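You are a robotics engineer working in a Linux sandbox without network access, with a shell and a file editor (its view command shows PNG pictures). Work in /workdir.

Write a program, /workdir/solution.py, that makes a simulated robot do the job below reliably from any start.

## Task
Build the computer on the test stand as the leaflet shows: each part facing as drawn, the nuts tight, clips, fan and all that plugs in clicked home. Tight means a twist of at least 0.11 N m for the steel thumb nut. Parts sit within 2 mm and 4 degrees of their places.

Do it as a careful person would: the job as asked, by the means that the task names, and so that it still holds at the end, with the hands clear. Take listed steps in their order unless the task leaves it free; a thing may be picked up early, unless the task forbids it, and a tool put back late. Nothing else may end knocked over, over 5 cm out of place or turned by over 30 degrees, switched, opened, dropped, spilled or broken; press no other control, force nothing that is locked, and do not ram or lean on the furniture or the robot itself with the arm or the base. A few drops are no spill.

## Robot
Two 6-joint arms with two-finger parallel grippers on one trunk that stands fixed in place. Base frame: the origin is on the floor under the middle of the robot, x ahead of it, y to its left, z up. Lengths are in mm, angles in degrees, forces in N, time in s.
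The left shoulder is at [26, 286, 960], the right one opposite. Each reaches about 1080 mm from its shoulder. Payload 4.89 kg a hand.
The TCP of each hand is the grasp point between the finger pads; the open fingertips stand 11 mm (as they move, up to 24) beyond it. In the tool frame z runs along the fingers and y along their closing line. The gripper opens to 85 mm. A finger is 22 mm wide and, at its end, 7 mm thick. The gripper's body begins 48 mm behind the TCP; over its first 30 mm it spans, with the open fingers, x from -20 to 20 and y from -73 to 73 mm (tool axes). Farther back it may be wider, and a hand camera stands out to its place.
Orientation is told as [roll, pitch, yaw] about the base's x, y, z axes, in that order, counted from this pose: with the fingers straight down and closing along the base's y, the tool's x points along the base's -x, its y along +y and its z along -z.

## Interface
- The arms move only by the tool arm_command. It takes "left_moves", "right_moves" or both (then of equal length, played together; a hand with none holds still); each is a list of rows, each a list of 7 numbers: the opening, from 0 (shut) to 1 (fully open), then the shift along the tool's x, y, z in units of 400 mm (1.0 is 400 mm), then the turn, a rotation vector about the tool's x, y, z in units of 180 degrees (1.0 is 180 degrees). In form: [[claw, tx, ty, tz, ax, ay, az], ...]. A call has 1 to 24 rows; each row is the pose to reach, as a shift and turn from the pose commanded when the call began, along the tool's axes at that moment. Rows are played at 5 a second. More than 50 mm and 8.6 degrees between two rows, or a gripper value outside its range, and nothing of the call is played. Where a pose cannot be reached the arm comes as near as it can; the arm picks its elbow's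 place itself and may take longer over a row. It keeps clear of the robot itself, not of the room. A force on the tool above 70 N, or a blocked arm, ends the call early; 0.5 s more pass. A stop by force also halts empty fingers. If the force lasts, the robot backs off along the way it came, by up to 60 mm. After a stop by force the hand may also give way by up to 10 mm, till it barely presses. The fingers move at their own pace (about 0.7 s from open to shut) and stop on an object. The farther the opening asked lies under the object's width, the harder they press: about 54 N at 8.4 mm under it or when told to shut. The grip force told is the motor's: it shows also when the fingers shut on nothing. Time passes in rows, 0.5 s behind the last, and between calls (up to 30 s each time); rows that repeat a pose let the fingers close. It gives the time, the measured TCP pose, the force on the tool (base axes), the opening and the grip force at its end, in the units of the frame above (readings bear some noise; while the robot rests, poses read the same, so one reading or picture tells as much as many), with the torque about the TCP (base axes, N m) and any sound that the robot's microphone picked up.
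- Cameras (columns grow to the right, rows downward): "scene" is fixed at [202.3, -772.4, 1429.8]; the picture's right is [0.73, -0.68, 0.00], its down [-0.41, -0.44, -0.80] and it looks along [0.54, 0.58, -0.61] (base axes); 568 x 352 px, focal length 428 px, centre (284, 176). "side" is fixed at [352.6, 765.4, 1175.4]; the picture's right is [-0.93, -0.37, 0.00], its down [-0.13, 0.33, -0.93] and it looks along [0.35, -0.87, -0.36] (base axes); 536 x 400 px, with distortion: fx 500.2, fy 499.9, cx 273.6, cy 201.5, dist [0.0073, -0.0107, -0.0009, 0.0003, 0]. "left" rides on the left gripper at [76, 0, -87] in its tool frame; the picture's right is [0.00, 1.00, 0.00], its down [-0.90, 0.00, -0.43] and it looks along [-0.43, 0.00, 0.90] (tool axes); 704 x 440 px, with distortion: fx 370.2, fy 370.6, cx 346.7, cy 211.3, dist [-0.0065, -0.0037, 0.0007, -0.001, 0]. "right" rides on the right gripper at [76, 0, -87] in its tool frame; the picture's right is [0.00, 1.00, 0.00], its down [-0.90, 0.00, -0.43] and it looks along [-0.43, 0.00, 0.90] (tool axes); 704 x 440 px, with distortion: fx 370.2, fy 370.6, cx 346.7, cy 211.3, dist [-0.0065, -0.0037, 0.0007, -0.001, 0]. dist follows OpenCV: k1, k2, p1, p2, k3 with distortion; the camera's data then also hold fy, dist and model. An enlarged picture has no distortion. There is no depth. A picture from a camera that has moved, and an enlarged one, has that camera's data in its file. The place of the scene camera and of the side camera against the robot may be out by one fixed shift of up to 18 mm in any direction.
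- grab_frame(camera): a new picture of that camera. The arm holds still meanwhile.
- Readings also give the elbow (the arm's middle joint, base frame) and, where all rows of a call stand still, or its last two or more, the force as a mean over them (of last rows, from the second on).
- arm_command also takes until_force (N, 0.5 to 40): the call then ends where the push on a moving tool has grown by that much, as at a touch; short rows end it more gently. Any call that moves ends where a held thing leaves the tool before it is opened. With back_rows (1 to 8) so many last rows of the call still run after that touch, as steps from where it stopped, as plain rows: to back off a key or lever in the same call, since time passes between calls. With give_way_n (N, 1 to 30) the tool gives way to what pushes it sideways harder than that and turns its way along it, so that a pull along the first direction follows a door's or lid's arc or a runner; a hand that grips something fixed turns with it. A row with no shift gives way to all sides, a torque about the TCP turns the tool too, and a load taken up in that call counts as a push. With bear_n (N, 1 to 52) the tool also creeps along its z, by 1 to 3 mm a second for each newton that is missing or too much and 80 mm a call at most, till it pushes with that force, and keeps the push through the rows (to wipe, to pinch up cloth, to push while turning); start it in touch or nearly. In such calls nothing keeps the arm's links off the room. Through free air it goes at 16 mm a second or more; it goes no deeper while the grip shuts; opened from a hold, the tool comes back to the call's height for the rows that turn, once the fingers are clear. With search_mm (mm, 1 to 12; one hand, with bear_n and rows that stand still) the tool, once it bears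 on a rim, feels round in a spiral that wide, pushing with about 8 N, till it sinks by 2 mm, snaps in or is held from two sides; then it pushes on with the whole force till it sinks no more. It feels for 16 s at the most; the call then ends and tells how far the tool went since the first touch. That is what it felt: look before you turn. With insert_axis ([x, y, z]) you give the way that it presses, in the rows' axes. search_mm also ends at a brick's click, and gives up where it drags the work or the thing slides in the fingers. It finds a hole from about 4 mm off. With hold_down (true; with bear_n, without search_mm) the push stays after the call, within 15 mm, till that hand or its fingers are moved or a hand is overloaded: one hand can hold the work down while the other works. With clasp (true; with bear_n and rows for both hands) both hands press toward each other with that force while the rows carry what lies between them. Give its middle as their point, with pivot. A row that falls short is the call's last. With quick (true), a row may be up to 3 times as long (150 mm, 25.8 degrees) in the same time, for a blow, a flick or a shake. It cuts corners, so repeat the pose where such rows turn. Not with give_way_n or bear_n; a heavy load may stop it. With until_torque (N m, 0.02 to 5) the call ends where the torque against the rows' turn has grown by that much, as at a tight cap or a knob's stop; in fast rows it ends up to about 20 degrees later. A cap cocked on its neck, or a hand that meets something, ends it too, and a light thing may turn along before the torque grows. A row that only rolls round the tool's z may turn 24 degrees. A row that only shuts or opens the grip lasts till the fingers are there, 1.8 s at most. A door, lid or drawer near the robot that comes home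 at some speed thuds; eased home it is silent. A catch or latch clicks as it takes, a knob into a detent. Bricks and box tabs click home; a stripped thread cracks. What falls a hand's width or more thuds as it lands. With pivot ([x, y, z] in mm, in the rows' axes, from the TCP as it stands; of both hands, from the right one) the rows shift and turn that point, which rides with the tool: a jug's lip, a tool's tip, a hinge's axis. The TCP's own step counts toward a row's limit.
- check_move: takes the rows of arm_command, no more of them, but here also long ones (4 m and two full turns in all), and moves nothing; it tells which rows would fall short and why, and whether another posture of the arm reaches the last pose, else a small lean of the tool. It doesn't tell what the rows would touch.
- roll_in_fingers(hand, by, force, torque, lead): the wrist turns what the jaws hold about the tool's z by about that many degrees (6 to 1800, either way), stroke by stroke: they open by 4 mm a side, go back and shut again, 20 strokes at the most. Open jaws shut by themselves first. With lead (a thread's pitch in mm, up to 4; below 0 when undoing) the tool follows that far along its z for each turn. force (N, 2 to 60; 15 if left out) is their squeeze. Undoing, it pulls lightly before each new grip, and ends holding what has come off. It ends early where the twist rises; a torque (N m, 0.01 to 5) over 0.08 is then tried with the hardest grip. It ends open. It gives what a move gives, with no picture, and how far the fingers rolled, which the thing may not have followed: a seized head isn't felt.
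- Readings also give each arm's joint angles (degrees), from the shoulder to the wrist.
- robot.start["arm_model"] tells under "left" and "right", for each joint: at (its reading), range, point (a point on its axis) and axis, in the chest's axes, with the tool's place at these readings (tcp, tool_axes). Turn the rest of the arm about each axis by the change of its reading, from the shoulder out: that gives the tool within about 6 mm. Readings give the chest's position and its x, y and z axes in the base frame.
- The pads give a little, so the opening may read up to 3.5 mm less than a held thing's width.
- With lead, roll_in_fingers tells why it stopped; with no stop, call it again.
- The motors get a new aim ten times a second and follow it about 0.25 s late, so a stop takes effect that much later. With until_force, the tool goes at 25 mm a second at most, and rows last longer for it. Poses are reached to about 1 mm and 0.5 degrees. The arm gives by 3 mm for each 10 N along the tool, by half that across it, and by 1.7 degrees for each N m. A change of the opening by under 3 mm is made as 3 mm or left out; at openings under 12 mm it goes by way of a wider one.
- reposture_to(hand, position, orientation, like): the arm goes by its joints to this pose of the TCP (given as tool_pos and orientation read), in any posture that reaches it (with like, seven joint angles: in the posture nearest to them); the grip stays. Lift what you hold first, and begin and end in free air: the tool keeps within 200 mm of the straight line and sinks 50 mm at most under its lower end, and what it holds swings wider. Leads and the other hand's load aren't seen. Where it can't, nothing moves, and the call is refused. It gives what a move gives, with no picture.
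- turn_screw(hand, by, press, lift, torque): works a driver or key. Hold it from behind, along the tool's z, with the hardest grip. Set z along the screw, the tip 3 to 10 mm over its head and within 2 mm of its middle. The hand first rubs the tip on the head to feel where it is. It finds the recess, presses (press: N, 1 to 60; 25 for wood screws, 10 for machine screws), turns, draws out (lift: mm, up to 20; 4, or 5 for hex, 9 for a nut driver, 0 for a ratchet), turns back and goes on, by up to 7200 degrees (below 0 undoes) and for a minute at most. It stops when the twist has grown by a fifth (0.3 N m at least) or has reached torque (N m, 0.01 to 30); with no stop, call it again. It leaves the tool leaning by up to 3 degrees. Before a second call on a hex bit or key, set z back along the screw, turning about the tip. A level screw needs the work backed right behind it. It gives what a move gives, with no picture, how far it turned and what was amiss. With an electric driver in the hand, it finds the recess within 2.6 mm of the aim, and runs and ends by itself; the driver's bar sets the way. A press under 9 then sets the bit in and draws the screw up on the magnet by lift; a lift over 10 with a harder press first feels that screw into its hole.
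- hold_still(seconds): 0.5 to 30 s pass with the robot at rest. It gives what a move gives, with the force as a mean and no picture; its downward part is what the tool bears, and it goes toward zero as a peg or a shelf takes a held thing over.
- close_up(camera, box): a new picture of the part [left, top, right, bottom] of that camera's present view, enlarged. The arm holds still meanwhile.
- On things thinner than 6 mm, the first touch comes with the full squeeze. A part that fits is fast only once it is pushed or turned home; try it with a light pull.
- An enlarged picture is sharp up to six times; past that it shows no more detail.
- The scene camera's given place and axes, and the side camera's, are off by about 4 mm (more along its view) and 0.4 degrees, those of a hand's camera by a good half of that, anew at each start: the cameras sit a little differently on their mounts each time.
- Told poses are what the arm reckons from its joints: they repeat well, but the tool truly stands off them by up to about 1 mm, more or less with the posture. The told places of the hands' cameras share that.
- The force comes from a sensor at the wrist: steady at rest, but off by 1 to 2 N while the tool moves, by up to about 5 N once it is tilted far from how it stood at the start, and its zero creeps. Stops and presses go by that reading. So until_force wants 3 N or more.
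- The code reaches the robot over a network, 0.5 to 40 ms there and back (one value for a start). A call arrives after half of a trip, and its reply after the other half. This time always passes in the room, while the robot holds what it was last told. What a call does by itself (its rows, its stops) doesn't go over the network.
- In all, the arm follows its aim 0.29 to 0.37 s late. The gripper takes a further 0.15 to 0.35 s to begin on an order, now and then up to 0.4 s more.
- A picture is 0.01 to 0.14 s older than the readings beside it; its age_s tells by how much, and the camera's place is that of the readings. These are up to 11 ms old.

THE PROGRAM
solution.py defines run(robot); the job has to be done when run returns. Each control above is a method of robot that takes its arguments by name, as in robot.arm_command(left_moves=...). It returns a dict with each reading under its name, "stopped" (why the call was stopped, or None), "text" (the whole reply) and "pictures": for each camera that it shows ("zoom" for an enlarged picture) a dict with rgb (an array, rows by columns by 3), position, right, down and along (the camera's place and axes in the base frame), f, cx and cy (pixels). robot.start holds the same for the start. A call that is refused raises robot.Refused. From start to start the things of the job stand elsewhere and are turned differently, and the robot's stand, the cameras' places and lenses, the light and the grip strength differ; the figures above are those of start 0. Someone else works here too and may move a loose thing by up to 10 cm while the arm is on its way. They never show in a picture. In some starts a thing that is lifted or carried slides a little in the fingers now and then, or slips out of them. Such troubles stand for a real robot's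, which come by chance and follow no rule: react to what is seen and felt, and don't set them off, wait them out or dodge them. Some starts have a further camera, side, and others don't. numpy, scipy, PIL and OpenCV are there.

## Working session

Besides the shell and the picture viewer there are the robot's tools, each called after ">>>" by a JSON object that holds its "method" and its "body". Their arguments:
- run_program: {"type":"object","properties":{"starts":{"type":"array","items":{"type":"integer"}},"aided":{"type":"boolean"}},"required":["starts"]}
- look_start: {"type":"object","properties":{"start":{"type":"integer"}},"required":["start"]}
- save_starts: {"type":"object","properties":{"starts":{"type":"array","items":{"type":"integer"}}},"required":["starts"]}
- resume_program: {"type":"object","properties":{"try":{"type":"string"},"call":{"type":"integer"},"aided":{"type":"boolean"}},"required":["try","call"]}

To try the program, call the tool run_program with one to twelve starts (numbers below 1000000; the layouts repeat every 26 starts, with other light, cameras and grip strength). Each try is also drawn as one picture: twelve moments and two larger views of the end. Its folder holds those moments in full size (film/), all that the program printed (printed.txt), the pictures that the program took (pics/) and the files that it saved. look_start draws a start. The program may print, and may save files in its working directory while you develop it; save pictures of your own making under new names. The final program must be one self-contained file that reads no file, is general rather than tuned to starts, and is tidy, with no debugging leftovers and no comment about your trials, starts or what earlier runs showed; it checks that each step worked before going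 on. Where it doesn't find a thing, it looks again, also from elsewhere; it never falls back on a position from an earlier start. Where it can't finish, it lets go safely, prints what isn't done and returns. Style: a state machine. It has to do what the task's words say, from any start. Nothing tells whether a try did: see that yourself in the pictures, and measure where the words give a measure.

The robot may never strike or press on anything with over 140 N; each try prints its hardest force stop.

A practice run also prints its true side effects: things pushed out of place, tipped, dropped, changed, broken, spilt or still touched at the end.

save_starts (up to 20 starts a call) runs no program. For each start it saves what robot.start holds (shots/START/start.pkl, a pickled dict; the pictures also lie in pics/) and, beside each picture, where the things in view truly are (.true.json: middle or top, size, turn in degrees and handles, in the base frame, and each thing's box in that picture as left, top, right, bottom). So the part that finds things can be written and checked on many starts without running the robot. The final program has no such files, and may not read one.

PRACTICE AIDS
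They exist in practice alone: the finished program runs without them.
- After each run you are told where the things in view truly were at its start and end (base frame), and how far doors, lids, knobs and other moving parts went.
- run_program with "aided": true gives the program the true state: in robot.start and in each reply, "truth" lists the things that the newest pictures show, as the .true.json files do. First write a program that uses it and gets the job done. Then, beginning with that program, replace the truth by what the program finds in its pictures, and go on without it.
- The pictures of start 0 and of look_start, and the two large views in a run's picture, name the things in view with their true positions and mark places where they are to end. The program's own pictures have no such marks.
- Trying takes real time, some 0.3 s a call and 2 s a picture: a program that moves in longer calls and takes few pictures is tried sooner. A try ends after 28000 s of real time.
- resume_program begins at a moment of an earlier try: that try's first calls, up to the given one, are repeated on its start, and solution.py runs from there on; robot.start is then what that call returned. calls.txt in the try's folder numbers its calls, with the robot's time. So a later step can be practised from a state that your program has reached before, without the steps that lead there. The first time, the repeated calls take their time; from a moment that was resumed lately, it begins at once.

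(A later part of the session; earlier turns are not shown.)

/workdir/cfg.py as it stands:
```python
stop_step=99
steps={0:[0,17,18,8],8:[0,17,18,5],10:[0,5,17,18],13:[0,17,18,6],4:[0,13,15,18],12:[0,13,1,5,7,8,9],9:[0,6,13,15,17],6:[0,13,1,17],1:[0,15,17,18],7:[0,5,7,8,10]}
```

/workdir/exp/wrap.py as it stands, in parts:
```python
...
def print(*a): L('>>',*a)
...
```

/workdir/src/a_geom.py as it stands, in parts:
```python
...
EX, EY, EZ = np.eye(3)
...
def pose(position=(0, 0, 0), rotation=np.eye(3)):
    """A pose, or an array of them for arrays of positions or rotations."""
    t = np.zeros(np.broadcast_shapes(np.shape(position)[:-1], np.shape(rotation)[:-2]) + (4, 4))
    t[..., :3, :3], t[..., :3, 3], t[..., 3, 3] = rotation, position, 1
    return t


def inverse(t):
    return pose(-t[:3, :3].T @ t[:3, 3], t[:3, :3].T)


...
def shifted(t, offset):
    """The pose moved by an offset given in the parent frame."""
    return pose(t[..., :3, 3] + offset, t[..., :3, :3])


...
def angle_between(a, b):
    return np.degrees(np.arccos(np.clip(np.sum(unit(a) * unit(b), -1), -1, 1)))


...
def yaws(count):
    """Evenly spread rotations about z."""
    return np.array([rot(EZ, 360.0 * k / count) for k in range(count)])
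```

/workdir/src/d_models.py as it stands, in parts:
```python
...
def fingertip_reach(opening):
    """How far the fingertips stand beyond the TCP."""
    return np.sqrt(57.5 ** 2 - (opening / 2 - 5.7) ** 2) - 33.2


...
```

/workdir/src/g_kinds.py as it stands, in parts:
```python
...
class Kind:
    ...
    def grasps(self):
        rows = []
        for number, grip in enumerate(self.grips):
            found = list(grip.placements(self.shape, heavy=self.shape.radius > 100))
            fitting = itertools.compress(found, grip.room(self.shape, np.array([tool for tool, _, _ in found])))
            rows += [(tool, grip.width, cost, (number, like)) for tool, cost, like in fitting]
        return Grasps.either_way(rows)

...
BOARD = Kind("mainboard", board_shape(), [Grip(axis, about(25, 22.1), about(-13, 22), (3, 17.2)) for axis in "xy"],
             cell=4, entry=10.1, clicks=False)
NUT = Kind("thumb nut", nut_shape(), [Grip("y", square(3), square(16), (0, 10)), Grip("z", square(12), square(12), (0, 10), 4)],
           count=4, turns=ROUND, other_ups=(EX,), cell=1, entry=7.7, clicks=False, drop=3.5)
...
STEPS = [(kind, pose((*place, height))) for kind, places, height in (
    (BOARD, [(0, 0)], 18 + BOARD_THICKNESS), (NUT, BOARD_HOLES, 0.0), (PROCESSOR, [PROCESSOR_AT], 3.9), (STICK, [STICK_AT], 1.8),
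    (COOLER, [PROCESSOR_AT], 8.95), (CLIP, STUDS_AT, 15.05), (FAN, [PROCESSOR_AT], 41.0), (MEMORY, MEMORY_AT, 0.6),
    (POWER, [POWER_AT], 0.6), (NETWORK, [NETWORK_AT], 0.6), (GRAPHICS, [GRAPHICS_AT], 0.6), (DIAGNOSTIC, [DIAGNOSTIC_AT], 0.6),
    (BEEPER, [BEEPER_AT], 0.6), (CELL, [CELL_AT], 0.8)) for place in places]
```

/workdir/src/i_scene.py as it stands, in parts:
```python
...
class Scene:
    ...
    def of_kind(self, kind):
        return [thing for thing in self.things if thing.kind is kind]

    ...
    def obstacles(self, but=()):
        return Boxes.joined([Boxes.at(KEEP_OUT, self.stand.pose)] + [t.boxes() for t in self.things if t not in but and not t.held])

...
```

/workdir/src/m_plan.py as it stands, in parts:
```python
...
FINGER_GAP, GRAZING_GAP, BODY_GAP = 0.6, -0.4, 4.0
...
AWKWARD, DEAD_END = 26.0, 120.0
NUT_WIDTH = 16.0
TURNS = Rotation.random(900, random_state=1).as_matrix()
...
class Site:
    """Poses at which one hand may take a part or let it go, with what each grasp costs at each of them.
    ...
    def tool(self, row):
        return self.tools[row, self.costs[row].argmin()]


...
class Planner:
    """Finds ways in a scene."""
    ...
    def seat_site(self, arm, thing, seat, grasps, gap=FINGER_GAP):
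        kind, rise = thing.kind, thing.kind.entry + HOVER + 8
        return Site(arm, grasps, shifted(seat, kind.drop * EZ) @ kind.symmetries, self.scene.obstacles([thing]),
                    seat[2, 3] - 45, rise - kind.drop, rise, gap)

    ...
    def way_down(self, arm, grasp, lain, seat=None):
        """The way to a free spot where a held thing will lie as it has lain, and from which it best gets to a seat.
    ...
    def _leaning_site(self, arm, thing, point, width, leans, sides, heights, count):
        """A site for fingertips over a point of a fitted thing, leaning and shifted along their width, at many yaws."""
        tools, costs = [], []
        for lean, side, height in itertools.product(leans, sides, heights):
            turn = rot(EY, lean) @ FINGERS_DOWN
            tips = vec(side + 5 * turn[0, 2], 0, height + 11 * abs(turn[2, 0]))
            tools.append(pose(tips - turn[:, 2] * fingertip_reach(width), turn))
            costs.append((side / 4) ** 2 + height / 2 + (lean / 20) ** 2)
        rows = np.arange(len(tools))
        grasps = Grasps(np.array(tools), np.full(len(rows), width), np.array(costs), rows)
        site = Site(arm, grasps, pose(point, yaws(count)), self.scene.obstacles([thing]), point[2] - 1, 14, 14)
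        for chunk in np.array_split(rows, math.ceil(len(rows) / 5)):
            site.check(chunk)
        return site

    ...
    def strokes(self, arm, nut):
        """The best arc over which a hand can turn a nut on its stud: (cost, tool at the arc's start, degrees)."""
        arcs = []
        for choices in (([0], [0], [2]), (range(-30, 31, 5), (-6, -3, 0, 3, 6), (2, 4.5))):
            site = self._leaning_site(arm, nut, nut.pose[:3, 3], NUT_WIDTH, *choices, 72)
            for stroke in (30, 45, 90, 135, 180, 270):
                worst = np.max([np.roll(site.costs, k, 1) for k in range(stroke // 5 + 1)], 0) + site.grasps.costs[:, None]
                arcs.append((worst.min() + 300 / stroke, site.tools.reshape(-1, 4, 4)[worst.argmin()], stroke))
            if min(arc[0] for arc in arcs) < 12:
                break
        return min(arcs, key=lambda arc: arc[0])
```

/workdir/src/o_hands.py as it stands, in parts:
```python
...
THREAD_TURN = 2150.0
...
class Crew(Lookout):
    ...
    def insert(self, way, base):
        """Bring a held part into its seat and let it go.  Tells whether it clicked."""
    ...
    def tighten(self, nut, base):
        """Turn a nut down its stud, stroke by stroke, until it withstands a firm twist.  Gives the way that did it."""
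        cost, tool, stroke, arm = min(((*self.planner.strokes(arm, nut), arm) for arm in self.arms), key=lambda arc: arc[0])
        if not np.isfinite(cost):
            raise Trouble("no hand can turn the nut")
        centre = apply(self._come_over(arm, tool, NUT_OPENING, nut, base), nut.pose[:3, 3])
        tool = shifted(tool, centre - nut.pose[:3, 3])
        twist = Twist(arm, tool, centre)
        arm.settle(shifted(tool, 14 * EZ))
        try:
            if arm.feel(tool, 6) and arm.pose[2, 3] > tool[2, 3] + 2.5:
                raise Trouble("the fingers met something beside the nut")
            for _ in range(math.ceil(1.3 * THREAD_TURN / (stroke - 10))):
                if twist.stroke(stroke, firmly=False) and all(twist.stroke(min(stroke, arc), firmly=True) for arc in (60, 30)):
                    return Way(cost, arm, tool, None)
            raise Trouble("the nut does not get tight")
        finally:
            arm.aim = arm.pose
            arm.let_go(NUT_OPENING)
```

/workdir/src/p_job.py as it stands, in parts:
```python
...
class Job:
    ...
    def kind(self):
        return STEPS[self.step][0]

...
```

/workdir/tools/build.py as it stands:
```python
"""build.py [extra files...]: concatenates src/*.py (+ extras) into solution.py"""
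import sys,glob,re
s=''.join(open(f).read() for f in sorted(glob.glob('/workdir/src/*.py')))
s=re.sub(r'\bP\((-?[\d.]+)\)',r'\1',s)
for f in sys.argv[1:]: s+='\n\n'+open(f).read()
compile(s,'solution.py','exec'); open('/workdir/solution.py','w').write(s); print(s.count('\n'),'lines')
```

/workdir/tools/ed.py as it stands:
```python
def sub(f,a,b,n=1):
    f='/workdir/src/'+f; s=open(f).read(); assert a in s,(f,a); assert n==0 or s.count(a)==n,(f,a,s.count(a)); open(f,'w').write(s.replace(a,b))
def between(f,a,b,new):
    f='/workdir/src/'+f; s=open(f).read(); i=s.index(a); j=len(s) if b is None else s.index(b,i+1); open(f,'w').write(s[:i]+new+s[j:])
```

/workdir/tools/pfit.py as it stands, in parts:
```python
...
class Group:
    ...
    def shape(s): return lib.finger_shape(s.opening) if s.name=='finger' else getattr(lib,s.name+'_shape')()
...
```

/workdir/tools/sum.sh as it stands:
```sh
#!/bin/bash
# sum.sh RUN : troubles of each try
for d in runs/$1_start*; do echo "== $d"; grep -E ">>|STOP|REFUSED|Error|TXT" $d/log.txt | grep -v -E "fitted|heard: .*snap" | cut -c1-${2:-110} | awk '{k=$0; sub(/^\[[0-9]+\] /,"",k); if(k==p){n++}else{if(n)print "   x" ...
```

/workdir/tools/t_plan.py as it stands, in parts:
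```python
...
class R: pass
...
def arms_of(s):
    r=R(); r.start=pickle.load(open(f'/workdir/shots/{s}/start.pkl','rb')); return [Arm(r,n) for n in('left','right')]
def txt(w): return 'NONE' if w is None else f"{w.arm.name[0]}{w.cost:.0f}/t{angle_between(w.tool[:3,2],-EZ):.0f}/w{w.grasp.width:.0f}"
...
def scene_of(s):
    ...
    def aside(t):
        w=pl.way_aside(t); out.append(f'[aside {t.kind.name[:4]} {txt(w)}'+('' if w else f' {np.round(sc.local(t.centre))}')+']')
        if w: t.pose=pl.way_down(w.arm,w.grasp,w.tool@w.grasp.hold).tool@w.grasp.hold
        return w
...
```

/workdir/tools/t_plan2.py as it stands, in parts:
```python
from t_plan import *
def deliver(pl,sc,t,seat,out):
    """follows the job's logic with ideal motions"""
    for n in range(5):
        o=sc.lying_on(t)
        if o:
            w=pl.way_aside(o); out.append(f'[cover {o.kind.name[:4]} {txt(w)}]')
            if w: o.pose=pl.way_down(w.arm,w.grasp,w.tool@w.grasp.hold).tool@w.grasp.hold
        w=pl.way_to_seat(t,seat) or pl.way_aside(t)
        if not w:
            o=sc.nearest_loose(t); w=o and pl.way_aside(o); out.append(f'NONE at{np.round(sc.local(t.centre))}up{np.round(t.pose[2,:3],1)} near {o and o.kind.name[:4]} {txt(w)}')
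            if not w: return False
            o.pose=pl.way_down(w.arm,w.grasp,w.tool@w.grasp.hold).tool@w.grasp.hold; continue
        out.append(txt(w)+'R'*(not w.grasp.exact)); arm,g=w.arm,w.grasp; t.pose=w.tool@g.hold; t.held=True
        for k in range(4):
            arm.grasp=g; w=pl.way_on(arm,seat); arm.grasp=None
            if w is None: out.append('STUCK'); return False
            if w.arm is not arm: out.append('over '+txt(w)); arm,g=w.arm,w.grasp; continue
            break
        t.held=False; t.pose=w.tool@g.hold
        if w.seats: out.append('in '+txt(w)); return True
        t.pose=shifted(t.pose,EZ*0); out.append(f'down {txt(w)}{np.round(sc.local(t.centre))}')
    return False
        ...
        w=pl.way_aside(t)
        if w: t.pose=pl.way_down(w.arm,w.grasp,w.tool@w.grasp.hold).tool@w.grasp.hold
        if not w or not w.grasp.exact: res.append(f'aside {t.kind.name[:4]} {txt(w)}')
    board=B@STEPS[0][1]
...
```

```bash
cd /workdir && export OMP_NUM_THREADS=1; cat > /tmp/e.py <<'E'
import sys; sys.path.insert(0,'tools')
from ed import *
sub('m_plan.py','''            tools.append(pose(tips - turn[:, 2] * fingertip_reach(width), turn))
            costs.append((side / 4) ** 2 + height / 2 + (lean / 20) ** 2)
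''','''            across, _, beyond = (LEAST_HOLD * EZ - tips) @ turn
            if abs(across) < 11 and beyond < 0:
                tools.append(pose(tips - turn[:, 2] * fingertip_reach(width), turn))
                costs.append((side / 4) ** 2 + height / 2 + (lean / 20) ** 2)
''')
sub('m_plan.py','''        """A site for fingertips over a point of a fitted thing, leaning and shifted along their width, at many yaws."""''',
'''        """A site for fingertips over a point of a thing, leaning and shifted along their width, at many yaws.

        The pads always reach down to LEAST_HOLD over the point.
        """''')
sub('m_plan.py','NUT_WIDTH = 16.0','NUT_WIDTH, LEAST_HOLD = 16.0, 6.6')
sub('m_plan.py','(range(-30, 31, 5), (-6, -3, 0, 3, 6), (2, 4.5))','(range(-30, 31, 5), range(-9, 10, 3), (2, 3, 4.5))')
sub('m_plan.py','for stroke in (30, 45, 90, 135, 180, 270):','for stroke in (10, 15, 20, 30, 40, 60, 90, 135, 180, 270):')
sub('m_plan.py','''        return Site(arm, grasps, shifted(seat, kind.drop * EZ) @ kind.symmetries, self.scene.obstacles([thing]),''',
'''        turns = pose(rotation=yaws(48)) if kind is NUT else kind.symmetries
        return Site(arm, grasps, shifted(seat, kind.drop * EZ) @ turns, self.scene.obstacles([thing]),''')
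sub('o_hands.py','math.ceil(1.3 * THREAD_TURN / (stroke - 10))','math.ceil(2 * THREAD_TURN / stroke)')
E
python /tmp/e.py; time python tools/t_plan2.py 7 0 2>&1 | cut -c1-400
```

```text
7 17s main (1s): l7/t10/w22 down l45/t10/w22[-386.   13.   25.] r17/t41/w22 in r5/t41/w22 | thum (1s): r23/t30/w16 in r9/t30/w16 R strokes None
Traceback (most recent call last):
  File "/workdir/tools/t_plan2.py", line 36, in <module>
    t=C[0]; out=[]; t1=time.process_time(); ok=deliver(pl,sc,t,board@seat,out); t.held=False
                                               ~~~~~~~^^^^^^^^^^^^^^^^^^^^^^^^
  File "/workdir/tools/t_plan2.py", line 14, in deliver
    out.append(txt(w)+'R'*(not w.grasp.exact)); arm,g=w.arm,w.grasp; t.pose=w.tool@g.hold; t.held=True
               ~~~^^^
  File "/workdir/tools/t_plan.py", line 7, in txt
    def txt(w): return 'NONE' if w is None else f"{w.arm.name[0]}{w.cost:.0f}/t{angle_between(w.tool[:3,2],-EZ):.0f}/w{w.grasp.width:.0f}"
                                                                                                                       ^^^^^^^^^^^^^
AttributeError: 'NoneType' object has no attribute 'width'
real	0m26.608s
user	0m25.696s
sys	0m0.908s
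```

```bash
cd /workdir && export OMP_NUM_THREADS=1; sed -i 's|/w{w.grasp.width:.0f}"|"+(f"/w{w.grasp.width:.0f}" if w.grasp else f" drag{w.shift[:2].round()}")|' tools/t_plan.py && python - <<'E'
p='/workdir/tools/t_plan2.py'; s=open(p).read()
s=s.replace("def deliver(","""def aside(pl,w,o):
    o.pose=pl.way_down(w.arm,w.grasp,w.tool@w.grasp.hold).tool@w.grasp.hold if w.grasp else shifted(o.pose,w.shift)
def deliver(""")
s=s.replace("if w: o.pose=pl.way_down(w.arm,w.grasp,w.tool@w.grasp.hold).tool@w.grasp.hold","if w: aside(pl,w,o)")
s=s.replace("o.pose=pl.way_down(w.arm,w.grasp,w.tool@w.grasp.hold).tool@w.grasp.hold; continue","aside(pl,w,o); continue\n        if not w.grasp: out.append(txt(w)); aside(pl,w,t); continue")
s=s.replace("if w: t.pose=pl.way_down(w.arm,w.grasp,w.tool@w.grasp.hold).tool@w.grasp.hold\n        if not w or not w.grasp.exact:","if w: aside(pl,w,t)\n        if not w or not w.grasp or not w.grasp.exact:")
open(p,'w').write(s)
E
cat > /tmp/t.py <<'E'
import sys; sys.path.insert(0,'/workdir/tools')
from t_plan import *
for s in (7,0):
  sc=scene_of(s); arms=arms_of(s); pl=Planner(sc,arms)
  b=sc.of_kind(BOARD)[0]; b.pose=sc.stand.pose@STEPS[0][1]; nut=sc.of_kind(NUT)[0]; nut.pose=b.pose@pose((-103,83,0)); sc.things=[sc.stand,sc.leaflet,b,nut]
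  for arm in arms:
    t0=time.process_time(); c,T,st=pl.strokes(arm,nut); print(s,arm.name,c,st,angle_between(T[:3,2],-EZ),(inverse(nut.pose)@T)[:3,3],time.process_time()-t0)
    site=pl._leaning_site(arm,nut,nut.pose[:3,3],16,range(-30,31,5),range(-9,10,3),(2,3,4.5),72)
    for r in np.flatnonzero(np.isfinite(site.costs).any(1))[:12*(s==7)]: print(round(angle_between(site.grasps.tools[r][:3,2],-EZ)),site.grasps.tools[r][:3,3].round(1),np.flatnonzero(np.isfinite(site.costs[r]))*5)
E
python /tmp/t.py
```

```text
7 left inf 10 0.0 [-0.30398508  0.34563699 26.24994623] 0.05196856
7 right inf 10 0.0 [-0.30398508  0.34563699 26.24994623] 0.05376411999999997
30 [-3.6  0.  31. ] [345]
25 [-2.1  0.  31.1] [355]
25 [ 0.9  0.  28.6] [0]
25 [ 0.9  0.  29.6] [ 0  5 15]
25 [-0.9  0.  28.6] [180]
25 [-0.9  0.  29.6] [180 185]
25 [ 2.1  0.  31.1] [175]
30 [ 3.6  0.  31. ] [165]
0 left 19.787452458723862 30 19.999999999999993 [-0.20712597 -0.27990825 29.55725236] 0.064302215
0 right 25.569200592753454 30 19.999999999999993 [-0.72175222  2.61966065 28.52630984] 0.06800988399999996
```

```bash
cd /workdir && export OMP_NUM_THREADS=1; cat > /tmp/e.py <<'E'
import sys; sys.path.insert(0,'tools')
from ed import *
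sub('m_plan.py','point[2] - 1, 14, 14)','point[2] - 1, 14, 14, GRAZING_GAP)')
sub('m_plan.py','(range(-30, 31, 5), range(-9, 10, 3), (2, 3, 4.5))','(range(-33, 34, 2), range(-9, 10, 3), (2, 3, 4))')
E
python /tmp/e.py; python /tmp/t.py | grep -v "^[23]"; (python tools/t_plan2.py 7 0 4 6 2>&1 | cut -c1-700) 
```

```text
7 left inf 10 0.0 [-0.30398508  0.34563699 26.24994623] 0.134575638
7 right 41.99852108043265 20 26.999999999999996 [-0.38806111  0.64459945 29.5959209 ] 0.138022227
0 left 19.9644722981179 30 21.0 [-0.26598285 -0.57943455 30.59168599] 0.17219510399999993
0 right 25.472660125589563 30 21.0 [-0.46908366  2.37520018 30.56134926] 0.19113579700000005
7 17s main (1s): l7/t10/w22 down l45/t10/w22[-386.   13.   25.] r17/t41/w22 in r5/t41/w22 | thum (1s): r23/t30/w16 in r9/t30/w16 R strokes (42, 'r', 20, 27)
0 12s thum (1s): l14/t20/w16 in l4/t20/w16 R strokes (20, 'l', 30, 21)
4 10s aside powe r12/t10 drag[-25.   0.] | thum (1s): l16/t20/w16 in l4/t20/w16 R strokes (20, 'l', 30, 21) | grap (2s): r24/t40/w68R down r144/t40/w68[  12. -180.    8.] l18/t11/w57 over r10/t51/w6 in r3/t10/w6
6 7s thum (1s): l15/t20/w16 in l4/t20/w16 R strokes (20, 'l', 30, 21)
```

```bash
cd /workdir && free -g | head -2; df -h . | tail -1; du -sh runs; echo "stop_step=99" > cfg.py; python tools/build.py exp/wrap.py; grep -h "mem" runs/036*/printed.txt
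```

```text
               total        used        free      shared  buff/cache   available
Mem:               3           0           3           0           0           3
/dev/vda        252G  5.4G   76G   7% /
3.8G	runs
3202 lines
step 4 calls 244 t 518 real 461 cpu 25 mem 257
step 4 calls 283 t 621 real 563 cpu 37 mem 234
step 4 calls 375 t 762 real 675 cpu 39 mem 282
step 2 calls 680 t 1398 real 1270 cpu 58 mem 327
step 4 calls 286 t 604 real 512 cpu 28 mem 241
step 1 calls 253 t 558 real 482 cpu 50 mem 237
step 1 calls 241 t 495 real 410 cpu 29 mem 230
step 5 calls 340 t 763 real 667 cpu 49 mem 324
step 4 calls 272 t 585 real 515 cpu 39 mem 241
step 5 calls 357 t 771 real 679 cpu 35 mem 244
```

>>> {"method": "run_program", "body": {"starts": [26,27,28,29,30,31,32,33,35,38]}}

```text
start 26: the program ran to its end; ended at 2589 s after 1099 calls; force stops 0; side effects: none; picture: runs/037_start26/film.png
truly, at the start (base frame, mm): mainboard middle [836.0, 263.0, 766.0], turned 94.0 degrees; processor middle [699.0, 20.0, 756.0], turned 1.0 degrees; finned cooler middle [685.0, -168.0, 758.0], turned 89.0 degrees; steel thumb nut middle [649.0, 299.0, 745.0], turned 78.0 degrees; steel thumb nut middle [627.0, -104.0, 745.0], turned 45.0 degrees; steel thumb nut middle [637.0, 115.0, 745.0], turned 32.0 degrees; steel thumb nut middle [632.0, -62.0, 745.0], turned 166.0 degrees; storage stick middle [693.0, -298.0, 745.0], turned -86.0 degrees; cooler clip middle [807.0, -142.0, 752.0], turned 101.0 degrees; cooler clip middle [638.0, 160.0, 746.0], turned 169.0 degrees; cooler fan middle [677.0, -454.0, 747.0], turned 30.0 degrees; desktop memory module middle [890.0, -453.0, 764.0], turned -90.0 degrees; desktop memory module middle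 [890.0, -491.0, 764.0], turned -90.0 degrees; power module middle [924.0, -537.0, 745.0], turned -109.0 degrees; network card middle [1029.0, -461.0, 744.0], turned -151.0 degrees; graphics card middle [720.0, -553.0, 748.0], turned -20.0 degrees
truly, at the end (base frame, mm): mainboard middle [864.0, -121.0, 773.0], turned -90.0 degrees; processor middle [912.0, -98.0, 767.0], turned -90.0 degrees; finned cooler middle [912.0, -99.0, 788.0], turned -90.0 degrees; steel thumb nut middle [948.0, -223.0, 765.0], turned -9.0 degrees; steel thumb nut middle [948.0, -17.0, 765.0], turned 123.0 degrees; steel thumb nut middle [782.0, -223.0, 765.0], turned 4.0 degrees; steel thumb nut middle [782.0, -17.0, 765.0], turned 61.0 degrees; storage stick middle [862.0, -81.0, 767.0], turned -90.0 degrees; cooler clip middle [912.0, -53.0, 793.0], turned 80.0 degrees; cooler clip middle [912.0, -145.0, 793.0], turned -15.0 degrees; cooler fan middle [912.0, -99.0, 809.0], turned 89.0 degrees; desktop memory module middle [876.0, -172.0, 777.0], turned -90.0 degrees; desktop memory module middle [876.0, -193.0, 777.0], turned -90.0 degrees; power module middle [869.0, -221.0, 780.0], turned -90.0 degrees; network card middle [830.0, -70.0, 783.0], turned -90.0 degrees; graphics card middle [804.0, -95.0, 790.0], turned -90.0 degrees
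step 17 calls 1099 t 2589 real 2797 cpu 85 mem 399

start 27: the program ran to its end; ended at 3089 s after 1045 calls; force stops 0; side effects: none; picture: runs/037_start27/film.png
truly, at the start (base frame, mm): mainboard middle [866.0, 203.0, 769.0], turned -90.0 degrees; processor middle [711.0, 21.0, 756.0], turned 15.0 degrees; finned cooler middle [680.0, -163.0, 758.0], turned -180.0 degrees; steel thumb nut middle [663.0, 156.0, 757.0], turned 120.0 degrees; steel thumb nut middle [657.0, 288.0, 745.0], turned -19.0 degrees; steel thumb nut middle [744.0, 115.0, 757.0], turned 90.0 degrees; steel thumb nut middle [880.0, -108.0, 751.0], turned -22.0 degrees; storage stick middle [648.0, -66.0, 745.0], turned -102.0 degrees; cooler clip middle [778.0, 56.0, 746.0], turned -116.0 degrees; cooler clip middle [837.0, -191.0, 752.0], turned -97.0 degrees; cooler fan middle [672.0, -414.0, 747.0], turned -155.0 degrees; desktop memory module middle [890.0, -453.0, 764.0], turned -90.0 degrees; desktop memory module middle [890.0, -491.0, 764.0], turned -90.0 degrees; power module middle [706.0, -329.0, 745.0], turned 37.0 degrees; network card middle [934.0, -174.0, 750.0], turned -171.0 degrees; graphics card middle [725.0, -271.0, 757.0], turned -2.0 degrees
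truly, at the end (base frame, mm): mainboard middle [865.0, -121.0, 773.0], turned -90.0 degrees; processor middle [711.0, 20.0, 756.0], turned 15.0 degrees; finned cooler middle [680.0, -163.0, 758.0], turned -180.0 degrees; steel thumb nut middle [782.0, -222.0, 765.0], turned 119.0 degrees; steel thumb nut middle [657.0, 288.0, 745.0], turned -19.0 degrees; steel thumb nut middle [782.0, -17.0, 765.0], turned 143.0 degrees; steel thumb nut middle [948.0, -17.0, 765.0], turned -79.0 degrees; storage stick middle [648.0, -66.0, 745.0], turned -102.0 degrees; cooler clip middle [778.0, 56.0, 746.0], turned -116.0 degrees; cooler clip middle [703.0, -86.0, 747.0], turned 0.0 degrees; cooler fan middle [672.0, -414.0, 747.0], turned -155.0 degrees; desktop memory module middle [890.0, -453.0, 764.0], turned -90.0 degrees; desktop memory module middle [890.0, -491.0, 764.0], turned -90.0 degrees; power module middle [706.0, -329.0, 745.0], turned 37.0 degrees; network card middle [713.0, 220.0, 756.0], turned -174.0 degrees; graphics card middle [887.0, -342.0, 762.0], turned -60.0 degrees
step 3 calls 1045 t 3089 real 3447 cpu 55 mem 408

start 28: the program ran to its end; ended at 2421 s after 1047 calls; force stops 0; side effects: none; picture: runs/037_start28/film.png
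truly, at the start (base frame, mm): mainboard middle [885.0, 155.0, 769.0], turned -90.0 degrees; processor middle [690.0, 4.0, 756.0], turned -3.0 degrees; finned cooler middle [663.0, -99.0, 758.0], turned -90.0 degrees; steel thumb nut middle [887.0, -117.0, 751.0], turned 159.0 degrees; steel thumb nut middle [767.0, 187.0, 745.0], turned -64.0 degrees; steel thumb nut middle [684.0, 327.0, 745.0], turned -120.0 degrees; steel thumb nut middle [627.0, 29.0, 745.0], turned 48.0 degrees; storage stick middle [701.0, -306.0, 745.0], turned -92.0 degrees; cooler clip middle [750.0, 29.0, 746.0], turned 65.0 degrees; cooler clip middle [768.0, 233.0, 746.0], turned -136.0 degrees; cooler fan middle [675.0, -208.0, 747.0], turned 158.0 degrees; desktop memory module middle [890.0, -453.0, 764.0], turned -90.0 degrees; desktop memory module middle [890.0, -491.0, 764.0], turned -90.0 degrees; power module middle [662.0, -407.0, 745.0], turned 160.0 degrees; network card middle [670.0, -544.0, 744.0], turned 176.0 degrees; graphics card middle [816.0, -142.0, 754.0], turned 93.0 degrees
truly, at the end (base frame, mm): mainboard middle [865.0, -120.0, 773.0], turned -90.0 degrees; processor middle [912.0, -97.0, 767.0], turned -90.0 degrees; finned cooler middle [912.0, -98.0, 788.0], turned 90.0 degrees; steel thumb nut middle [782.0, -17.0, 765.0], turned -172.0 degrees; steel thumb nut middle [948.0, -17.0, 765.0], turned -125.0 degrees; steel thumb nut middle [948.0, -223.0, 765.0], turned -157.0 degrees; steel thumb nut middle [782.0, -223.0, 765.0], turned -71.0 degrees; storage stick middle [863.0, -80.0, 767.0], turned -90.0 degrees; cooler clip middle [912.0, -52.0, 793.0], turned 121.0 degrees; cooler clip middle [913.0, -144.0, 793.0], turned -60.0 degrees; cooler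 fan middle [912.0, -98.0, 809.0], turned 180.0 degrees; desktop memory module middle [877.0, -171.0, 777.0], turned -90.0 degrees; desktop memory module middle [877.0, -193.0, 777.0], turned -90.0 degrees; power module middle [870.0, -220.0, 780.0], turned -90.0 degrees; network card middle [831.0, -69.0, 783.0], turned -90.0 degrees; graphics card middle [804.0, -94.0, 790.0], turned -90.0 degrees
step 19 calls 1047 t 2421 real 2662 cpu 74 mem 397

start 29: the program ran to its end; ended at 8099 s after 2735 calls; force stops 0; side effects: none; picture: runs/037_start29/film.png
truly, at the start (base frame, mm): mainboard middle [883.0, 263.0, 766.0], turned -180.0 degrees; processor middle [697.0, -3.0, 756.0], turned 5.0 degrees; finned cooler middle [693.0, -106.0, 758.0], turned -92.0 degrees; steel thumb nut middle [767.0, 74.0, 747.0], turned -75.0 degrees; steel thumb nut middle [842.0, -42.0, 751.0], turned 102.0 degrees; steel thumb nut middle [909.0, -100.0, 751.0], turned 5.0 degrees; steel thumb nut middle [735.0, 289.0, 745.0], turned 104.0 degrees; storage stick middle [679.0, -366.0, 745.0], turned 91.0 degrees; cooler clip middle [685.0, 295.0, 746.0], turned 61.0 degrees; cooler clip middle [830.0, 40.0, 746.0], turned -111.0 degrees; cooler fan middle [682.0, -245.0, 747.0], turned 139.0 degrees; desktop memory module middle [890.0, -453.0, 764.0], turned -90.0 degrees; desktop memory module middle [890.0, -491.0, 764.0], turned -90.0 degrees; power module middle [652.0, -367.0, 749.0], turned -179.0 degrees; network card middle [807.0, -175.0, 750.0], turned -136.0 degrees; graphics card middle [854.0, -578.0, 748.0], turned -27.0 degrees
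truly, at the end (base frame, mm): mainboard middle [865.0, -120.0, 773.0], turned -90.0 degrees; processor middle [697.0, -3.0, 756.0], turned 5.0 degrees; finned cooler middle [693.0, -106.0, 758.0], turned -92.0 degrees; steel thumb nut middle [948.0, -18.0, 765.0], turned -62.0 degrees; steel thumb nut middle [782.0, -17.0, 765.0], turned 107.0 degrees; steel thumb nut middle [638.0, -177.0, 745.0], turned -4.0 degrees; steel thumb nut middle [735.0, 289.0, 745.0], turned 104.0 degrees; storage stick middle [679.0, -366.0, 745.0], turned 91.0 degrees; cooler clip middle [685.0, 295.0, 746.0], turned 61.0 degrees; cooler clip middle [830.0, 40.0, 746.0], turned -111.0 degrees; cooler fan middle [682.0, -245.0, 747.0], turned 139.0 degrees; desktop memory module middle [890.0, -453.0, 764.0], turned -90.0 degrees; desktop memory module middle [890.0, -491.0, 764.0], turned -90.0 degrees; power module middle [652.0, -367.0, 749.0], turned -179.0 degrees; network card middle [702.0, 142.0, 756.0], turned -24.0 degrees; graphics card middle [854.0, -578.0, 748.0], turned -27.0 degrees
step 2 calls 2735 t 8099 real 7907 cpu 53 mem 431

start 30: the program ran to its end; ended at 2665 s after 1144 calls; force stops 0; side effects: none; picture: runs/037_start30/film.png
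truly, at the start (base frame, mm): mainboard middle [885.0, 155.0, 769.0], turned -90.0 degrees; processor middle [698.0, 21.0, 756.0], turned 27.0 degrees; finned cooler middle [654.0, -88.0, 758.0], turned -142.0 degrees; steel thumb nut middle [638.0, 159.0, 745.0], turned 152.0 degrees; steel thumb nut middle [764.0, 236.0, 745.0], turned -63.0 degrees; steel thumb nut middle [872.0, -115.0, 751.0], turned 176.0 degrees; steel thumb nut middle [833.0, -88.0, 751.0], turned -49.0 degrees; storage stick middle [700.0, -337.0, 745.0], turned -78.0 degrees; cooler clip middle [635.0, 279.0, 746.0], turned -36.0 degrees; cooler clip middle [707.0, 288.0, 746.0], turned -140.0 degrees; cooler fan middle [684.0, -194.0, 747.0], turned -79.0 degrees; desktop memory module middle [890.0, -453.0, 764.0], turned -90.0 degrees; desktop memory module middle [890.0, -491.0, 764.0], turned -90.0 degrees; power module middle [949.0, -259.0, 748.0], turned -90.0 degrees; network card middle [700.0, -571.0, 744.0], turned -44.0 degrees; graphics card middle [1039.0, -420.0, 748.0], turned 87.0 degrees
truly, at the end (base frame, mm): mainboard middle [865.0, -120.0, 773.0], turned -90.0 degrees; processor middle [913.0, -98.0, 767.0], turned -90.0 degrees; finned cooler middle [913.0, -99.0, 788.0], turned 90.0 degrees; steel thumb nut middle [948.0, -223.0, 765.0], turned -172.0 degrees; steel thumb nut middle [782.0, -223.0, 765.0], turned -113.0 degrees; steel thumb nut middle [948.0, -17.0, 765.0], turned -86.0 degrees; steel thumb nut middle [782.0, -17.0, 765.0], turned 119.0 degrees; storage stick middle [863.0, -80.0, 767.0], turned -90.0 degrees; cooler clip middle [913.0, -144.0, 793.0], turned -175.0 degrees; cooler clip middle [914.0, -52.0, 793.0], turned 89.0 degrees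; cooler fan middle [913.0, -99.0, 809.0], turned -1.0 degrees; desktop memory module middle [877.0, -171.0, 777.0], turned -90.0 degrees; desktop memory module middle [877.0, -193.0, 777.0], turned -91.0 degrees; power module middle [869.0, -220.0, 780.0], turned -90.0 degrees; network card middle [832.0, -69.0, 783.0], turned -91.0 degrees; graphics card middle [805.0, -94.0, 790.0], turned -90.0 degrees
step 19 calls 1144 t 2665 real 2997 cpu 79 mem 423

start 31: the program ran to its end; ended at 1656 s after 729 calls; force stops 0; side effects: none; picture: runs/037_start31/film.png
truly, at the start (base frame, mm): mainboard middle [933.0, 248.0, 769.0], turned 99.0 degrees; processor middle [694.0, -4.0, 756.0], turned 19.0 degrees; finned cooler middle [687.0, -108.0, 758.0], turned -81.0 degrees; steel thumb nut middle [626.0, 42.0, 745.0], turned 118.0 degrees; steel thumb nut middle [871.0, -110.0, 751.0], turned 63.0 degrees; steel thumb nut middle [787.0, 87.0, 745.0], turned -12.0 degrees; steel thumb nut middle [664.0, 298.0, 745.0], turned -77.0 degrees; storage stick middle [663.0, -348.0, 745.0], turned -100.0 degrees; cooler clip middle [764.0, 247.0, 746.0], turned 87.0 degrees; cooler clip middle [763.0, -26.0, 752.0], turned 120.0 degrees; cooler fan middle [663.0, -242.0, 747.0], turned -83.0 degrees; desktop memory module middle [890.0, -453.0, 764.0], turned -90.0 degrees; desktop memory module middle [890.0, -491.0, 764.0], turned -90.0 degrees; power module middle [669.0, -434.0, 745.0], turned 56.0 degrees; network card middle [751.0, -219.0, 745.0], turned 72.0 degrees; graphics card middle [757.0, -561.0, 748.0], turned 11.0 degrees
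truly, at the end (base frame, mm): mainboard middle [866.0, -120.0, 773.0], turned -90.0 degrees; processor middle [694.0, -4.0, 756.0], turned 19.0 degrees; finned cooler middle [687.0, -108.0, 758.0], turned -81.0 degrees; steel thumb nut middle [948.0, -17.0, 765.0], turned 12.0 degrees; steel thumb nut middle [904.0, -170.0, 751.0], turned 52.0 degrees; steel thumb nut middle [782.0, -17.0, 765.0], turned -98.0 degrees; steel thumb nut middle [782.0, -223.0, 765.0], turned -133.0 degrees; storage stick middle [663.0, -348.0, 745.0], turned -100.0 degrees; cooler clip middle [764.0, 247.0, 746.0], turned 87.0 degrees; cooler clip middle [721.0, 90.0, 759.0], turned -60.0 degrees; cooler fan middle [663.0, -242.0, 747.0], turned -83.0 degrees; desktop memory module middle [890.0, -453.0, 764.0], turned -90.0 degrees; desktop memory module middle [890.0, -491.0, 764.0], turned -90.0 degrees; power module middle [669.0, -434.0, 745.0], turned 56.0 degrees; network card middle [852.0, 64.0, 757.0], turned -178.0 degrees; graphics card middle [757.0, -561.0, 748.0], turned 11.0 degrees
step 4 calls 729 t 1656 real 1607 cpu 58 mem 410

start 32: the program ran to its end; ended at 2317 s after 967 calls; force stops 0; side effects: none; picture: runs/037_start32/film.png
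truly, at the start (base frame, mm): mainboard middle [924.0, 252.0, 768.0], turned -74.0 degrees; processor middle [701.0, 3.0, 756.0], turned -9.0 degrees; finned cooler middle [691.0, -134.0, 758.0], turned -170.0 degrees; steel thumb nut middle [831.0, -18.0, 751.0], turned 100.0 degrees; steel thumb nut middle [959.0, 46.0, 745.0], turned 83.0 degrees; steel thumb nut middle [887.0, -31.0, 751.0], turned 22.0 degrees; steel thumb nut middle [815.0, -173.0, 751.0], turned 101.0 degrees; storage stick middle [679.0, -358.0, 745.0], turned 30.0 degrees; cooler clip middle [639.0, -42.0, 746.0], turned 177.0 degrees; cooler clip middle [703.0, 295.0, 746.0], turned -34.0 degrees; cooler fan middle [685.0, -227.0, 747.0], turned -98.0 degrees; desktop memory module middle [890.0, -453.0, 764.0], turned -90.0 degrees; desktop memory module middle [890.0, -491.0, 764.0], turned -90.0 degrees; power module middle [1073.0, -397.0, 745.0], turned 164.0 degrees; network card middle [706.0, -454.0, 749.0], turned -56.0 degrees; graphics card middle [729.0, -547.0, 748.0], turned 172.0 degrees
truly, at the end (base frame, mm): mainboard middle [865.0, -120.0, 773.0], turned -90.0 degrees; processor middle [912.0, -98.0, 767.0], turned -89.0 degrees; finned cooler middle [912.0, -98.0, 788.0], turned 90.0 degrees; steel thumb nut middle [782.0, -17.0, 765.0], turned 152.0 degrees; steel thumb nut middle [948.0, -17.0, 765.0], turned 106.0 degrees; steel thumb nut middle [948.0, -223.0, 765.0], turned 11.0 degrees; steel thumb nut middle [782.0, -223.0, 765.0], turned 43.0 degrees; storage stick middle [863.0, -80.0, 767.0], turned -90.0 degrees; cooler clip middle [913.0, -52.0, 793.0], turned 121.0 degrees; cooler clip middle [913.0, -144.0, 793.0], turned -179.0 degrees; cooler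 fan middle [912.0, -98.0, 809.0], turned 0.0 degrees; desktop memory module middle [877.0, -171.0, 777.0], turned -90.0 degrees; desktop memory module middle [877.0, -193.0, 777.0], turned -90.0 degrees; power module middle [1073.0, -397.0, 745.0], turned 164.0 degrees; network card middle [706.0, -454.0, 749.0], turned -56.0 degrees; graphics card middle [729.0, -547.0, 748.0], turned 172.0 degrees
step 13 calls 967 t 2318 real 2468 cpu 57 mem 401

start 33: the program ran to its end; ended at 538 s after 225 calls; force stops 0; side effects: none; picture: runs/037_start33/film.png
truly, at the start (base frame, mm): mainboard middle [975.0, 203.0, 769.0], turned 116.0 degrees; processor middle [762.0, -52.0, 756.0], turned -16.0 degrees; finned cooler middle [728.0, -182.0, 758.0], turned 175.0 degrees; steel thumb nut middle [784.0, 48.0, 757.0], turned -102.0 degrees; steel thumb nut middle [674.0, 276.0, 745.0], turned 125.0 degrees; steel thumb nut middle [867.0, -9.0, 745.0], turned -94.0 degrees; steel thumb nut middle [788.0, 88.0, 757.0], turned -54.0 degrees; storage stick middle [709.0, -437.0, 745.0], turned 177.0 degrees; cooler clip middle [695.0, 99.0, 746.0], turned 87.0 degrees; cooler clip middle [772.0, 278.0, 746.0], turned 117.0 degrees; cooler fan middle [722.0, -329.0, 747.0], turned 14.0 degrees; desktop memory module middle [940.0, -503.0, 764.0], turned -90.0 degrees; desktop memory module middle [940.0, -541.0, 764.0], turned -90.0 degrees; power module middle [832.0, -603.0, 745.0], turned 124.0 degrees; network card middle [911.0, -188.0, 750.0], turned -114.0 degrees; graphics card middle [917.0, -105.0, 754.0], turned -176.0 degrees
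truly, at the end (base frame, mm): mainboard middle [975.0, 203.0, 769.0], turned 116.0 degrees; processor middle [762.0, -52.0, 756.0], turned -16.0 degrees; finned cooler middle [728.0, -182.0, 758.0], turned 175.0 degrees; steel thumb nut middle [784.0, 48.0, 757.0], turned -102.0 degrees; steel thumb nut middle [674.0, 276.0, 745.0], turned 125.0 degrees; steel thumb nut middle [867.0, -9.0, 745.0], turned -94.0 degrees; steel thumb nut middle [788.0, 88.0, 757.0], turned -54.0 degrees; storage stick middle [709.0, -437.0, 745.0], turned 177.0 degrees; cooler clip middle [695.0, 99.0, 746.0], turned 87.0 degrees; cooler clip middle [772.0, 278.0, 746.0], turned 117.0 degrees; cooler fan middle [722.0, -329.0, 747.0], turned 14.0 degrees; desktop memory module middle [940.0, -503.0, 764.0], turned -90.0 degrees; desktop memory module middle [940.0, -541.0, 764.0], turned -90.0 degrees; power module middle [832.0, -603.0, 745.0], turned 124.0 degrees; network card middle [911.0, -188.0, 750.0], turned -114.0 degrees; graphics card middle [942.0, -390.0, 762.0], turned -179.0 degrees
step 0 calls 225 t 538 real 511 cpu 66 mem 253

start 35: the program ran to its end; ended at 2481 s after 1056 calls; force stops 0; side effects: none; picture: runs/037_start35/film.png
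truly, at the start (base frame, mm): mainboard middle [440.0, 827.0, 765.0], turned 134.0 degrees; processor middle [488.0, 511.0, 756.0], turned 52.0 degrees; finned cooler middle [547.0, 425.0, 758.0], turned 174.0 degrees; steel thumb nut middle [276.0, 696.0, 745.0], turned 158.0 degrees; steel thumb nut middle [320.0, 729.0, 745.0], turned -138.0 degrees; steel thumb nut middle [460.0, 586.0, 757.0], turned -157.0 degrees; steel thumb nut middle [367.0, 576.0, 757.0], turned 112.0 degrees; storage stick middle [1088.0, 266.0, 745.0], turned -73.0 degrees; cooler clip middle [626.0, 656.0, 746.0], turned -142.0 degrees; cooler clip middle [584.0, 597.0, 751.0], turned -180.0 degrees; cooler fan middle [629.0, 271.0, 747.0], turned -51.0 degrees; desktop memory module middle [929.0, 306.0, 764.0], turned -41.0 degrees; desktop memory module middle [957.0, 281.0, 764.0], turned -41.0 degrees; power module middle [1109.0, 358.0, 745.0], turned 68.0 degrees; network card middle [746.0, 532.0, 750.0], turned -71.0 degrees; graphics card middle [705.0, 367.0, 758.0], turned -161.0 degrees
truly, at the end (base frame, mm): mainboard middle [696.0, 526.0, 773.0], turned -45.0 degrees; processor middle [715.0, 575.0, 767.0], turned -45.0 degrees; finned cooler middle [715.0, 575.0, 788.0], turned 135.0 degrees; steel thumb nut middle [828.0, 513.0, 765.0], turned -3.0 degrees; steel thumb nut middle [711.0, 395.0, 765.0], turned -107.0 degrees; steel thumb nut middle [565.0, 541.0, 765.0], turned 63.0 degrees; steel thumb nut middle [682.0, 658.0, 765.0], turned 71.0 degrees; storage stick middle [666.0, 553.0, 767.0], turned -45.0 degrees; cooler clip middle [682.0, 608.0, 793.0], turned 127.0 degrees; cooler clip middle [747.0, 543.0, 793.0], turned -33.0 degrees; cooler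 fan middle [715.0, 575.0, 809.0], turned -45.0 degrees; desktop memory module middle [742.0, 498.0, 777.0], turned -45.0 degrees; desktop memory module middle [756.0, 483.0, 777.0], turned -45.0 degrees; power module middle [770.0, 459.0, 780.0], turned -45.0 degrees; network card middle [636.0, 538.0, 783.0], turned -45.0 degrees; graphics card middle [635.0, 502.0, 790.0], turned -45.0 degrees
step 19 calls 1056 t 2481 real 2766 cpu 68 mem 407

start 38: the program ran to its end; ended at 2574 s after 1081 calls; force stops 0; side effects: none; picture: runs/037_start38/film.png
truly, at the start (base frame, mm): mainboard middle [871.0, 164.0, 769.0], turned -96.0 degrees; processor middle [716.0, 13.0, 756.0], turned 0.0 degrees; finned cooler middle [680.0, -88.0, 758.0], turned -101.0 degrees; steel thumb nut middle [612.0, 211.0, 745.0], turned -51.0 degrees; steel thumb nut middle [898.0, -21.0, 751.0], turned -100.0 degrees; steel thumb nut middle [802.0, -38.0, 751.0], turned 44.0 degrees; steel thumb nut middle [833.0, -181.0, 751.0], turned -152.0 degrees; storage stick middle [661.0, -357.0, 745.0], turned 108.0 degrees; cooler clip middle [727.0, 297.0, 746.0], turned 160.0 degrees; cooler clip middle [952.0, -52.0, 752.0], turned -129.0 degrees; cooler fan middle [681.0, -209.0, 747.0], turned -161.0 degrees; desktop memory module middle [890.0, -453.0, 764.0], turned -90.0 degrees; desktop memory module middle [890.0, -491.0, 764.0], turned -90.0 degrees; power module middle [1041.0, -412.0, 745.0], turned -102.0 degrees; network card middle [850.0, -108.0, 750.0], turned 131.0 degrees; graphics card middle [858.0, -576.0, 748.0], turned 58.0 degrees
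truly, at the end (base frame, mm): mainboard middle [865.0, -119.0, 773.0], turned -90.0 degrees; processor middle [913.0, -97.0, 767.0], turned -90.0 degrees; finned cooler middle [913.0, -97.0, 788.0], turned -90.0 degrees; steel thumb nut middle [948.0, -223.0, 765.0], turned -78.0 degrees; steel thumb nut middle [948.0, -17.0, 765.0], turned 87.0 degrees; steel thumb nut middle [782.0, -223.0, 765.0], turned -112.0 degrees; steel thumb nut middle [782.0, -17.0, 765.0], turned 152.0 degrees; storage stick middle [863.0, -79.0, 767.0], turned -90.0 degrees; cooler clip middle [913.0, -143.0, 793.0], turned -135.0 degrees; cooler clip middle [913.0, -51.0, 793.0], turned 130.0 degrees; cooler fan middle [913.0, -97.0, 809.0], turned 89.0 degrees; desktop memory module middle [877.0, -171.0, 777.0], turned -90.0 degrees; desktop memory module middle [877.0, -192.0, 777.0], turned -90.0 degrees; power module middle [870.0, -219.0, 780.0], turned -90.0 degrees; network card middle [831.0, -68.0, 783.0], turned -90.0 degrees; graphics card middle [805.0, -93.0, 790.0], turned -90.0 degrees
step 19 calls 1081 t 2574 real 2833 cpu 71 mem 408
```

```bash
cd /workdir; bash tools/sum.sh 037 130 | grep -v "  seek" | head -190
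```

```text
== runs/037_start26
[412] STOP stopped in row 7 (right hand): the held thing left the tool; the commanded pose is now the measured one
[412] >> insert: the right arm was stopped: stopped in row 7 (right hand): the held thing left the tool; the commanded pose is now
[824] STOP stopped in row 12 (right hand): the held thing left the tool; the commanded pose is now the measured one
[824] TXT heard: thud
[824] >> pass_over: the right arm was stopped: stopped in row 12 (right hand): the held thing left the tool; the commanded pose is
[1097] >> not done: beeper, coin cell
== runs/037_start27
[109] >> pick: the fingers did not shut on the part as planned
[506] STOP stopped in row 10 (right hand): the held thing left the tool; the commanded pose is now the measured one
[506] >> insert: the right arm was stopped: stopped in row 10 (right hand): the held thing left the tool; the commanded pose is no
[577] >> tighten: the nut does not get tight
   x6
[803] >> check: the thumb nut is not in its seat
[866] >> tighten: the nut does not get tight
   x5
[1044] >> not done: thumb nut, thumb nut, processor, storage stick, cooler, cooler clip, cooler clip, fan, memory module, memory m
== runs/037_start28
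== runs/037_start29
[124] STOP stopped in row 6 (right hand): the held thing left the tool; the commanded pose is now the measured one
[124] >> put_down: the right arm was stopped: stopped in row 6 (right hand): the held thing left the tool; the commanded pose is n
[265] STOP stopped in row 7 (left hand): the held thing left the tool; the commanded pose is now the measured one
[265] >> pick: the left arm was stopped: stopped in row 7 (left hand): the held thing left the tool; the commanded pose is now the
[512] >> tighten: the nut does not get tight
   x6
[1699] >> check: the thumb nut is not in its seat
[1787] STOP stopped in row 11 (left hand): the held thing left the tool; the commanded pose is now the measured one
[1789] >> tighten: the left arm was stopped: stopped in row 11 (left hand): the held thing left the tool; the commanded pose is no
[2026] >> tighten: the nut does not get tight
   x4
[2733] >> not done: thumb nut, thumb nut, thumb nut, processor, storage stick, cooler, cooler clip, cooler clip, fan, memory modul
== runs/037_start30
[416] >> pick: the fingers met something on their way
[614] STOP stopped in row 4 (right hand): the held thing left the tool; the commanded pose is now the measured one
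[614] >> insert: the right arm was stopped: stopped in row 4 (right hand): the held thing left the tool; the commanded pose is now
[685] >> insert: the cooler stands 3.8 mm over its seat
[976] STOP stopped in row 4 (right hand): the held thing left the tool; the commanded pose is now the measured one
[976] >> pick: the right arm was stopped: stopped in row 4 (right hand): the held thing left the tool; the commanded pose is now t
[992] STOP stopped in row 4 (right hand): the held thing left the tool; the commanded pose is now the measured one
[992] >> pick: the right arm was stopped: stopped in row 4 (right hand): the held thing left the tool; the commanded pose is now t
[1109] >> pick: the coin cell is no longer where it was
   x2
== runs/037_start31
[124] >> pick: the thumb nut is no longer where it was
[728] >> no thumb nut was found
[728] >> not done: thumb nut, processor, storage stick, cooler, cooler clip, cooler clip, fan, memory module, memory module, power
== runs/037_start32
[717] >> locate: the left arm fell short
[965] >> not done: power module, network card, graphics card, diagnostic card, beeper, coin cell
== runs/037_start33
[111] >> pick: the beeper is no longer where it was
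[223] >> not done: mainboard, thumb nut, thumb nut, thumb nut, thumb nut, processor, storage stick, cooler, cooler clip, cooler cl
== runs/037_start35
[1017] >> pick: the coin cell is no longer where it was
   x2
== runs/037_start38
[252] >> locate: the right arm fell short
[1052] >> pick: the coin cell is no longer where it was
```

```bash
cd /workdir && python -c "
import cv2; im=cv2.imread('runs/037_start28/film.png'); print(im.shape); h=im.shape[0]; cv2.imwrite('v/a.png',im[int(h*0.6):])"; tools/lg 037_start27 485 600 130 | grep -v "strokes\|register" | head -60
```

```text
(1000, 1280, 3)
[486]   stroke 21 {'until_torque': 0.12} True short 28 op 15.6
[488]   stroke 1 {'until_torque': 0.3} True short 24 op 15.6
[490]   stroke 1 {'until_torque': 0.3} True short 29 op 15.0
[492] CHECK thumb nut step 2 t=1205 cpu=41 
[493]   seat error [0.9 0.4 0.3]
[493] >> thumb nut fitted
[493] CHOOSE  step 3 t=1205 cpu=41 
[493] LOCATE thumb nut step 3 t=1205 cpu=41 
[497]   relocate thumb nut True 0.66 [-276.5 -201.5   13.1][ 0.3 -0.6 97.6] moved [-0.6 -0.3  1.4] err 
[497]   way_to_seat r11/t1/w16 in part [-0.   0.  27.1][180.   0.   0.] 0.8s
[497] PICK thumb nut step 3 t=1214 cpu=42 
[501]   pregrasp [ 0.6 -1.2  0.3] open 30.0
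[503]   feel {'until_force': 6} False [ 0.2 -0.5  0.2] F [ 0.4 -0.2  0.7]
[504]   grips True 15.0 16.0
[505]   grips True 15.0 16.0
[505] INSERT thumb nut step 3 t=1235 cpu=43 r3/t0/w16 in part [-0.   0.  27.1][180.   0.   0.]
[506] STOP stopped in row 10 (right hand): the held thing left the tool; the commanded pose is now the measured one
[506] >> insert: the right arm was stopped: stopped in row 10 (right hand): the held thing left the tool; the commanded pose is no
[507] SEARCH  step 3 t=1240 cpu=43 
[513]   discovered [('thumb nut', 0.71, [-175, -152, 7])] missing []
[513] CHOOSE  step 3 t=1256 cpu=43 
[513] LOCATE thumb nut step 3 t=1256 cpu=43 
[517]   relocate thumb nut True 0.75 [-172.5 -151.1    3.1][-16.3  -5.1  92.6] moved [-0.  -0.7  0.6] err 
[517]   relocate processor True 1.03 [-140.9 -153.4   14.2][ -1.1   1.8 104.8] moved [0.1 0.  1.2] err 
[517]   way_to_seat r13/t7/w16 in part [ 3.6  0.  25.5][180.  10.   0.] 0.8s
[517] PICK thumb nut step 3 t=1262 cpu=44 
[521]   pregrasp [ 0.  -2.3  0.7] open 20.5
[523]   feel {'until_force': 6} False [-0.1 -0.4 -0.2] F [0.  0.3 1. ]
[524]   grips True 16.0 16.0
[525]   grips True 16.0 16.0
[525] INSERT thumb nut step 3 t=1284 cpu=44 r3/t10/w16 in part [ 3.6  0.  25.5][180.  10.   0.]
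[532]   held 2 0.73 change in tool [-1.2  0.1  1. ] [-0.4 -1.   0.2]
[536]   feel {'until_force': 4.0} False [-0.4  0.9  1.3] F [1.8 1.5 2.2]
[539] TIGHTEN thumb nut step 3 t=1315 cpu=45 
[543]   feel {'until_force': 6} False [-0.1  0.4  0.4] F [0.2 0.1 1.4]
[577] >> tighten: the nut does not get tight
[579] CHECK thumb nut step 3 t=1465 cpu=45 
[583]   seat error [1.3 0.1 2.2]
[583] TIGHTEN thumb nut step 3 t=1473 cpu=46 
[587]   feel {'until_force': 6} False [-0.3  0.4 -0.2] F [0.1 0.1 0.6]
```

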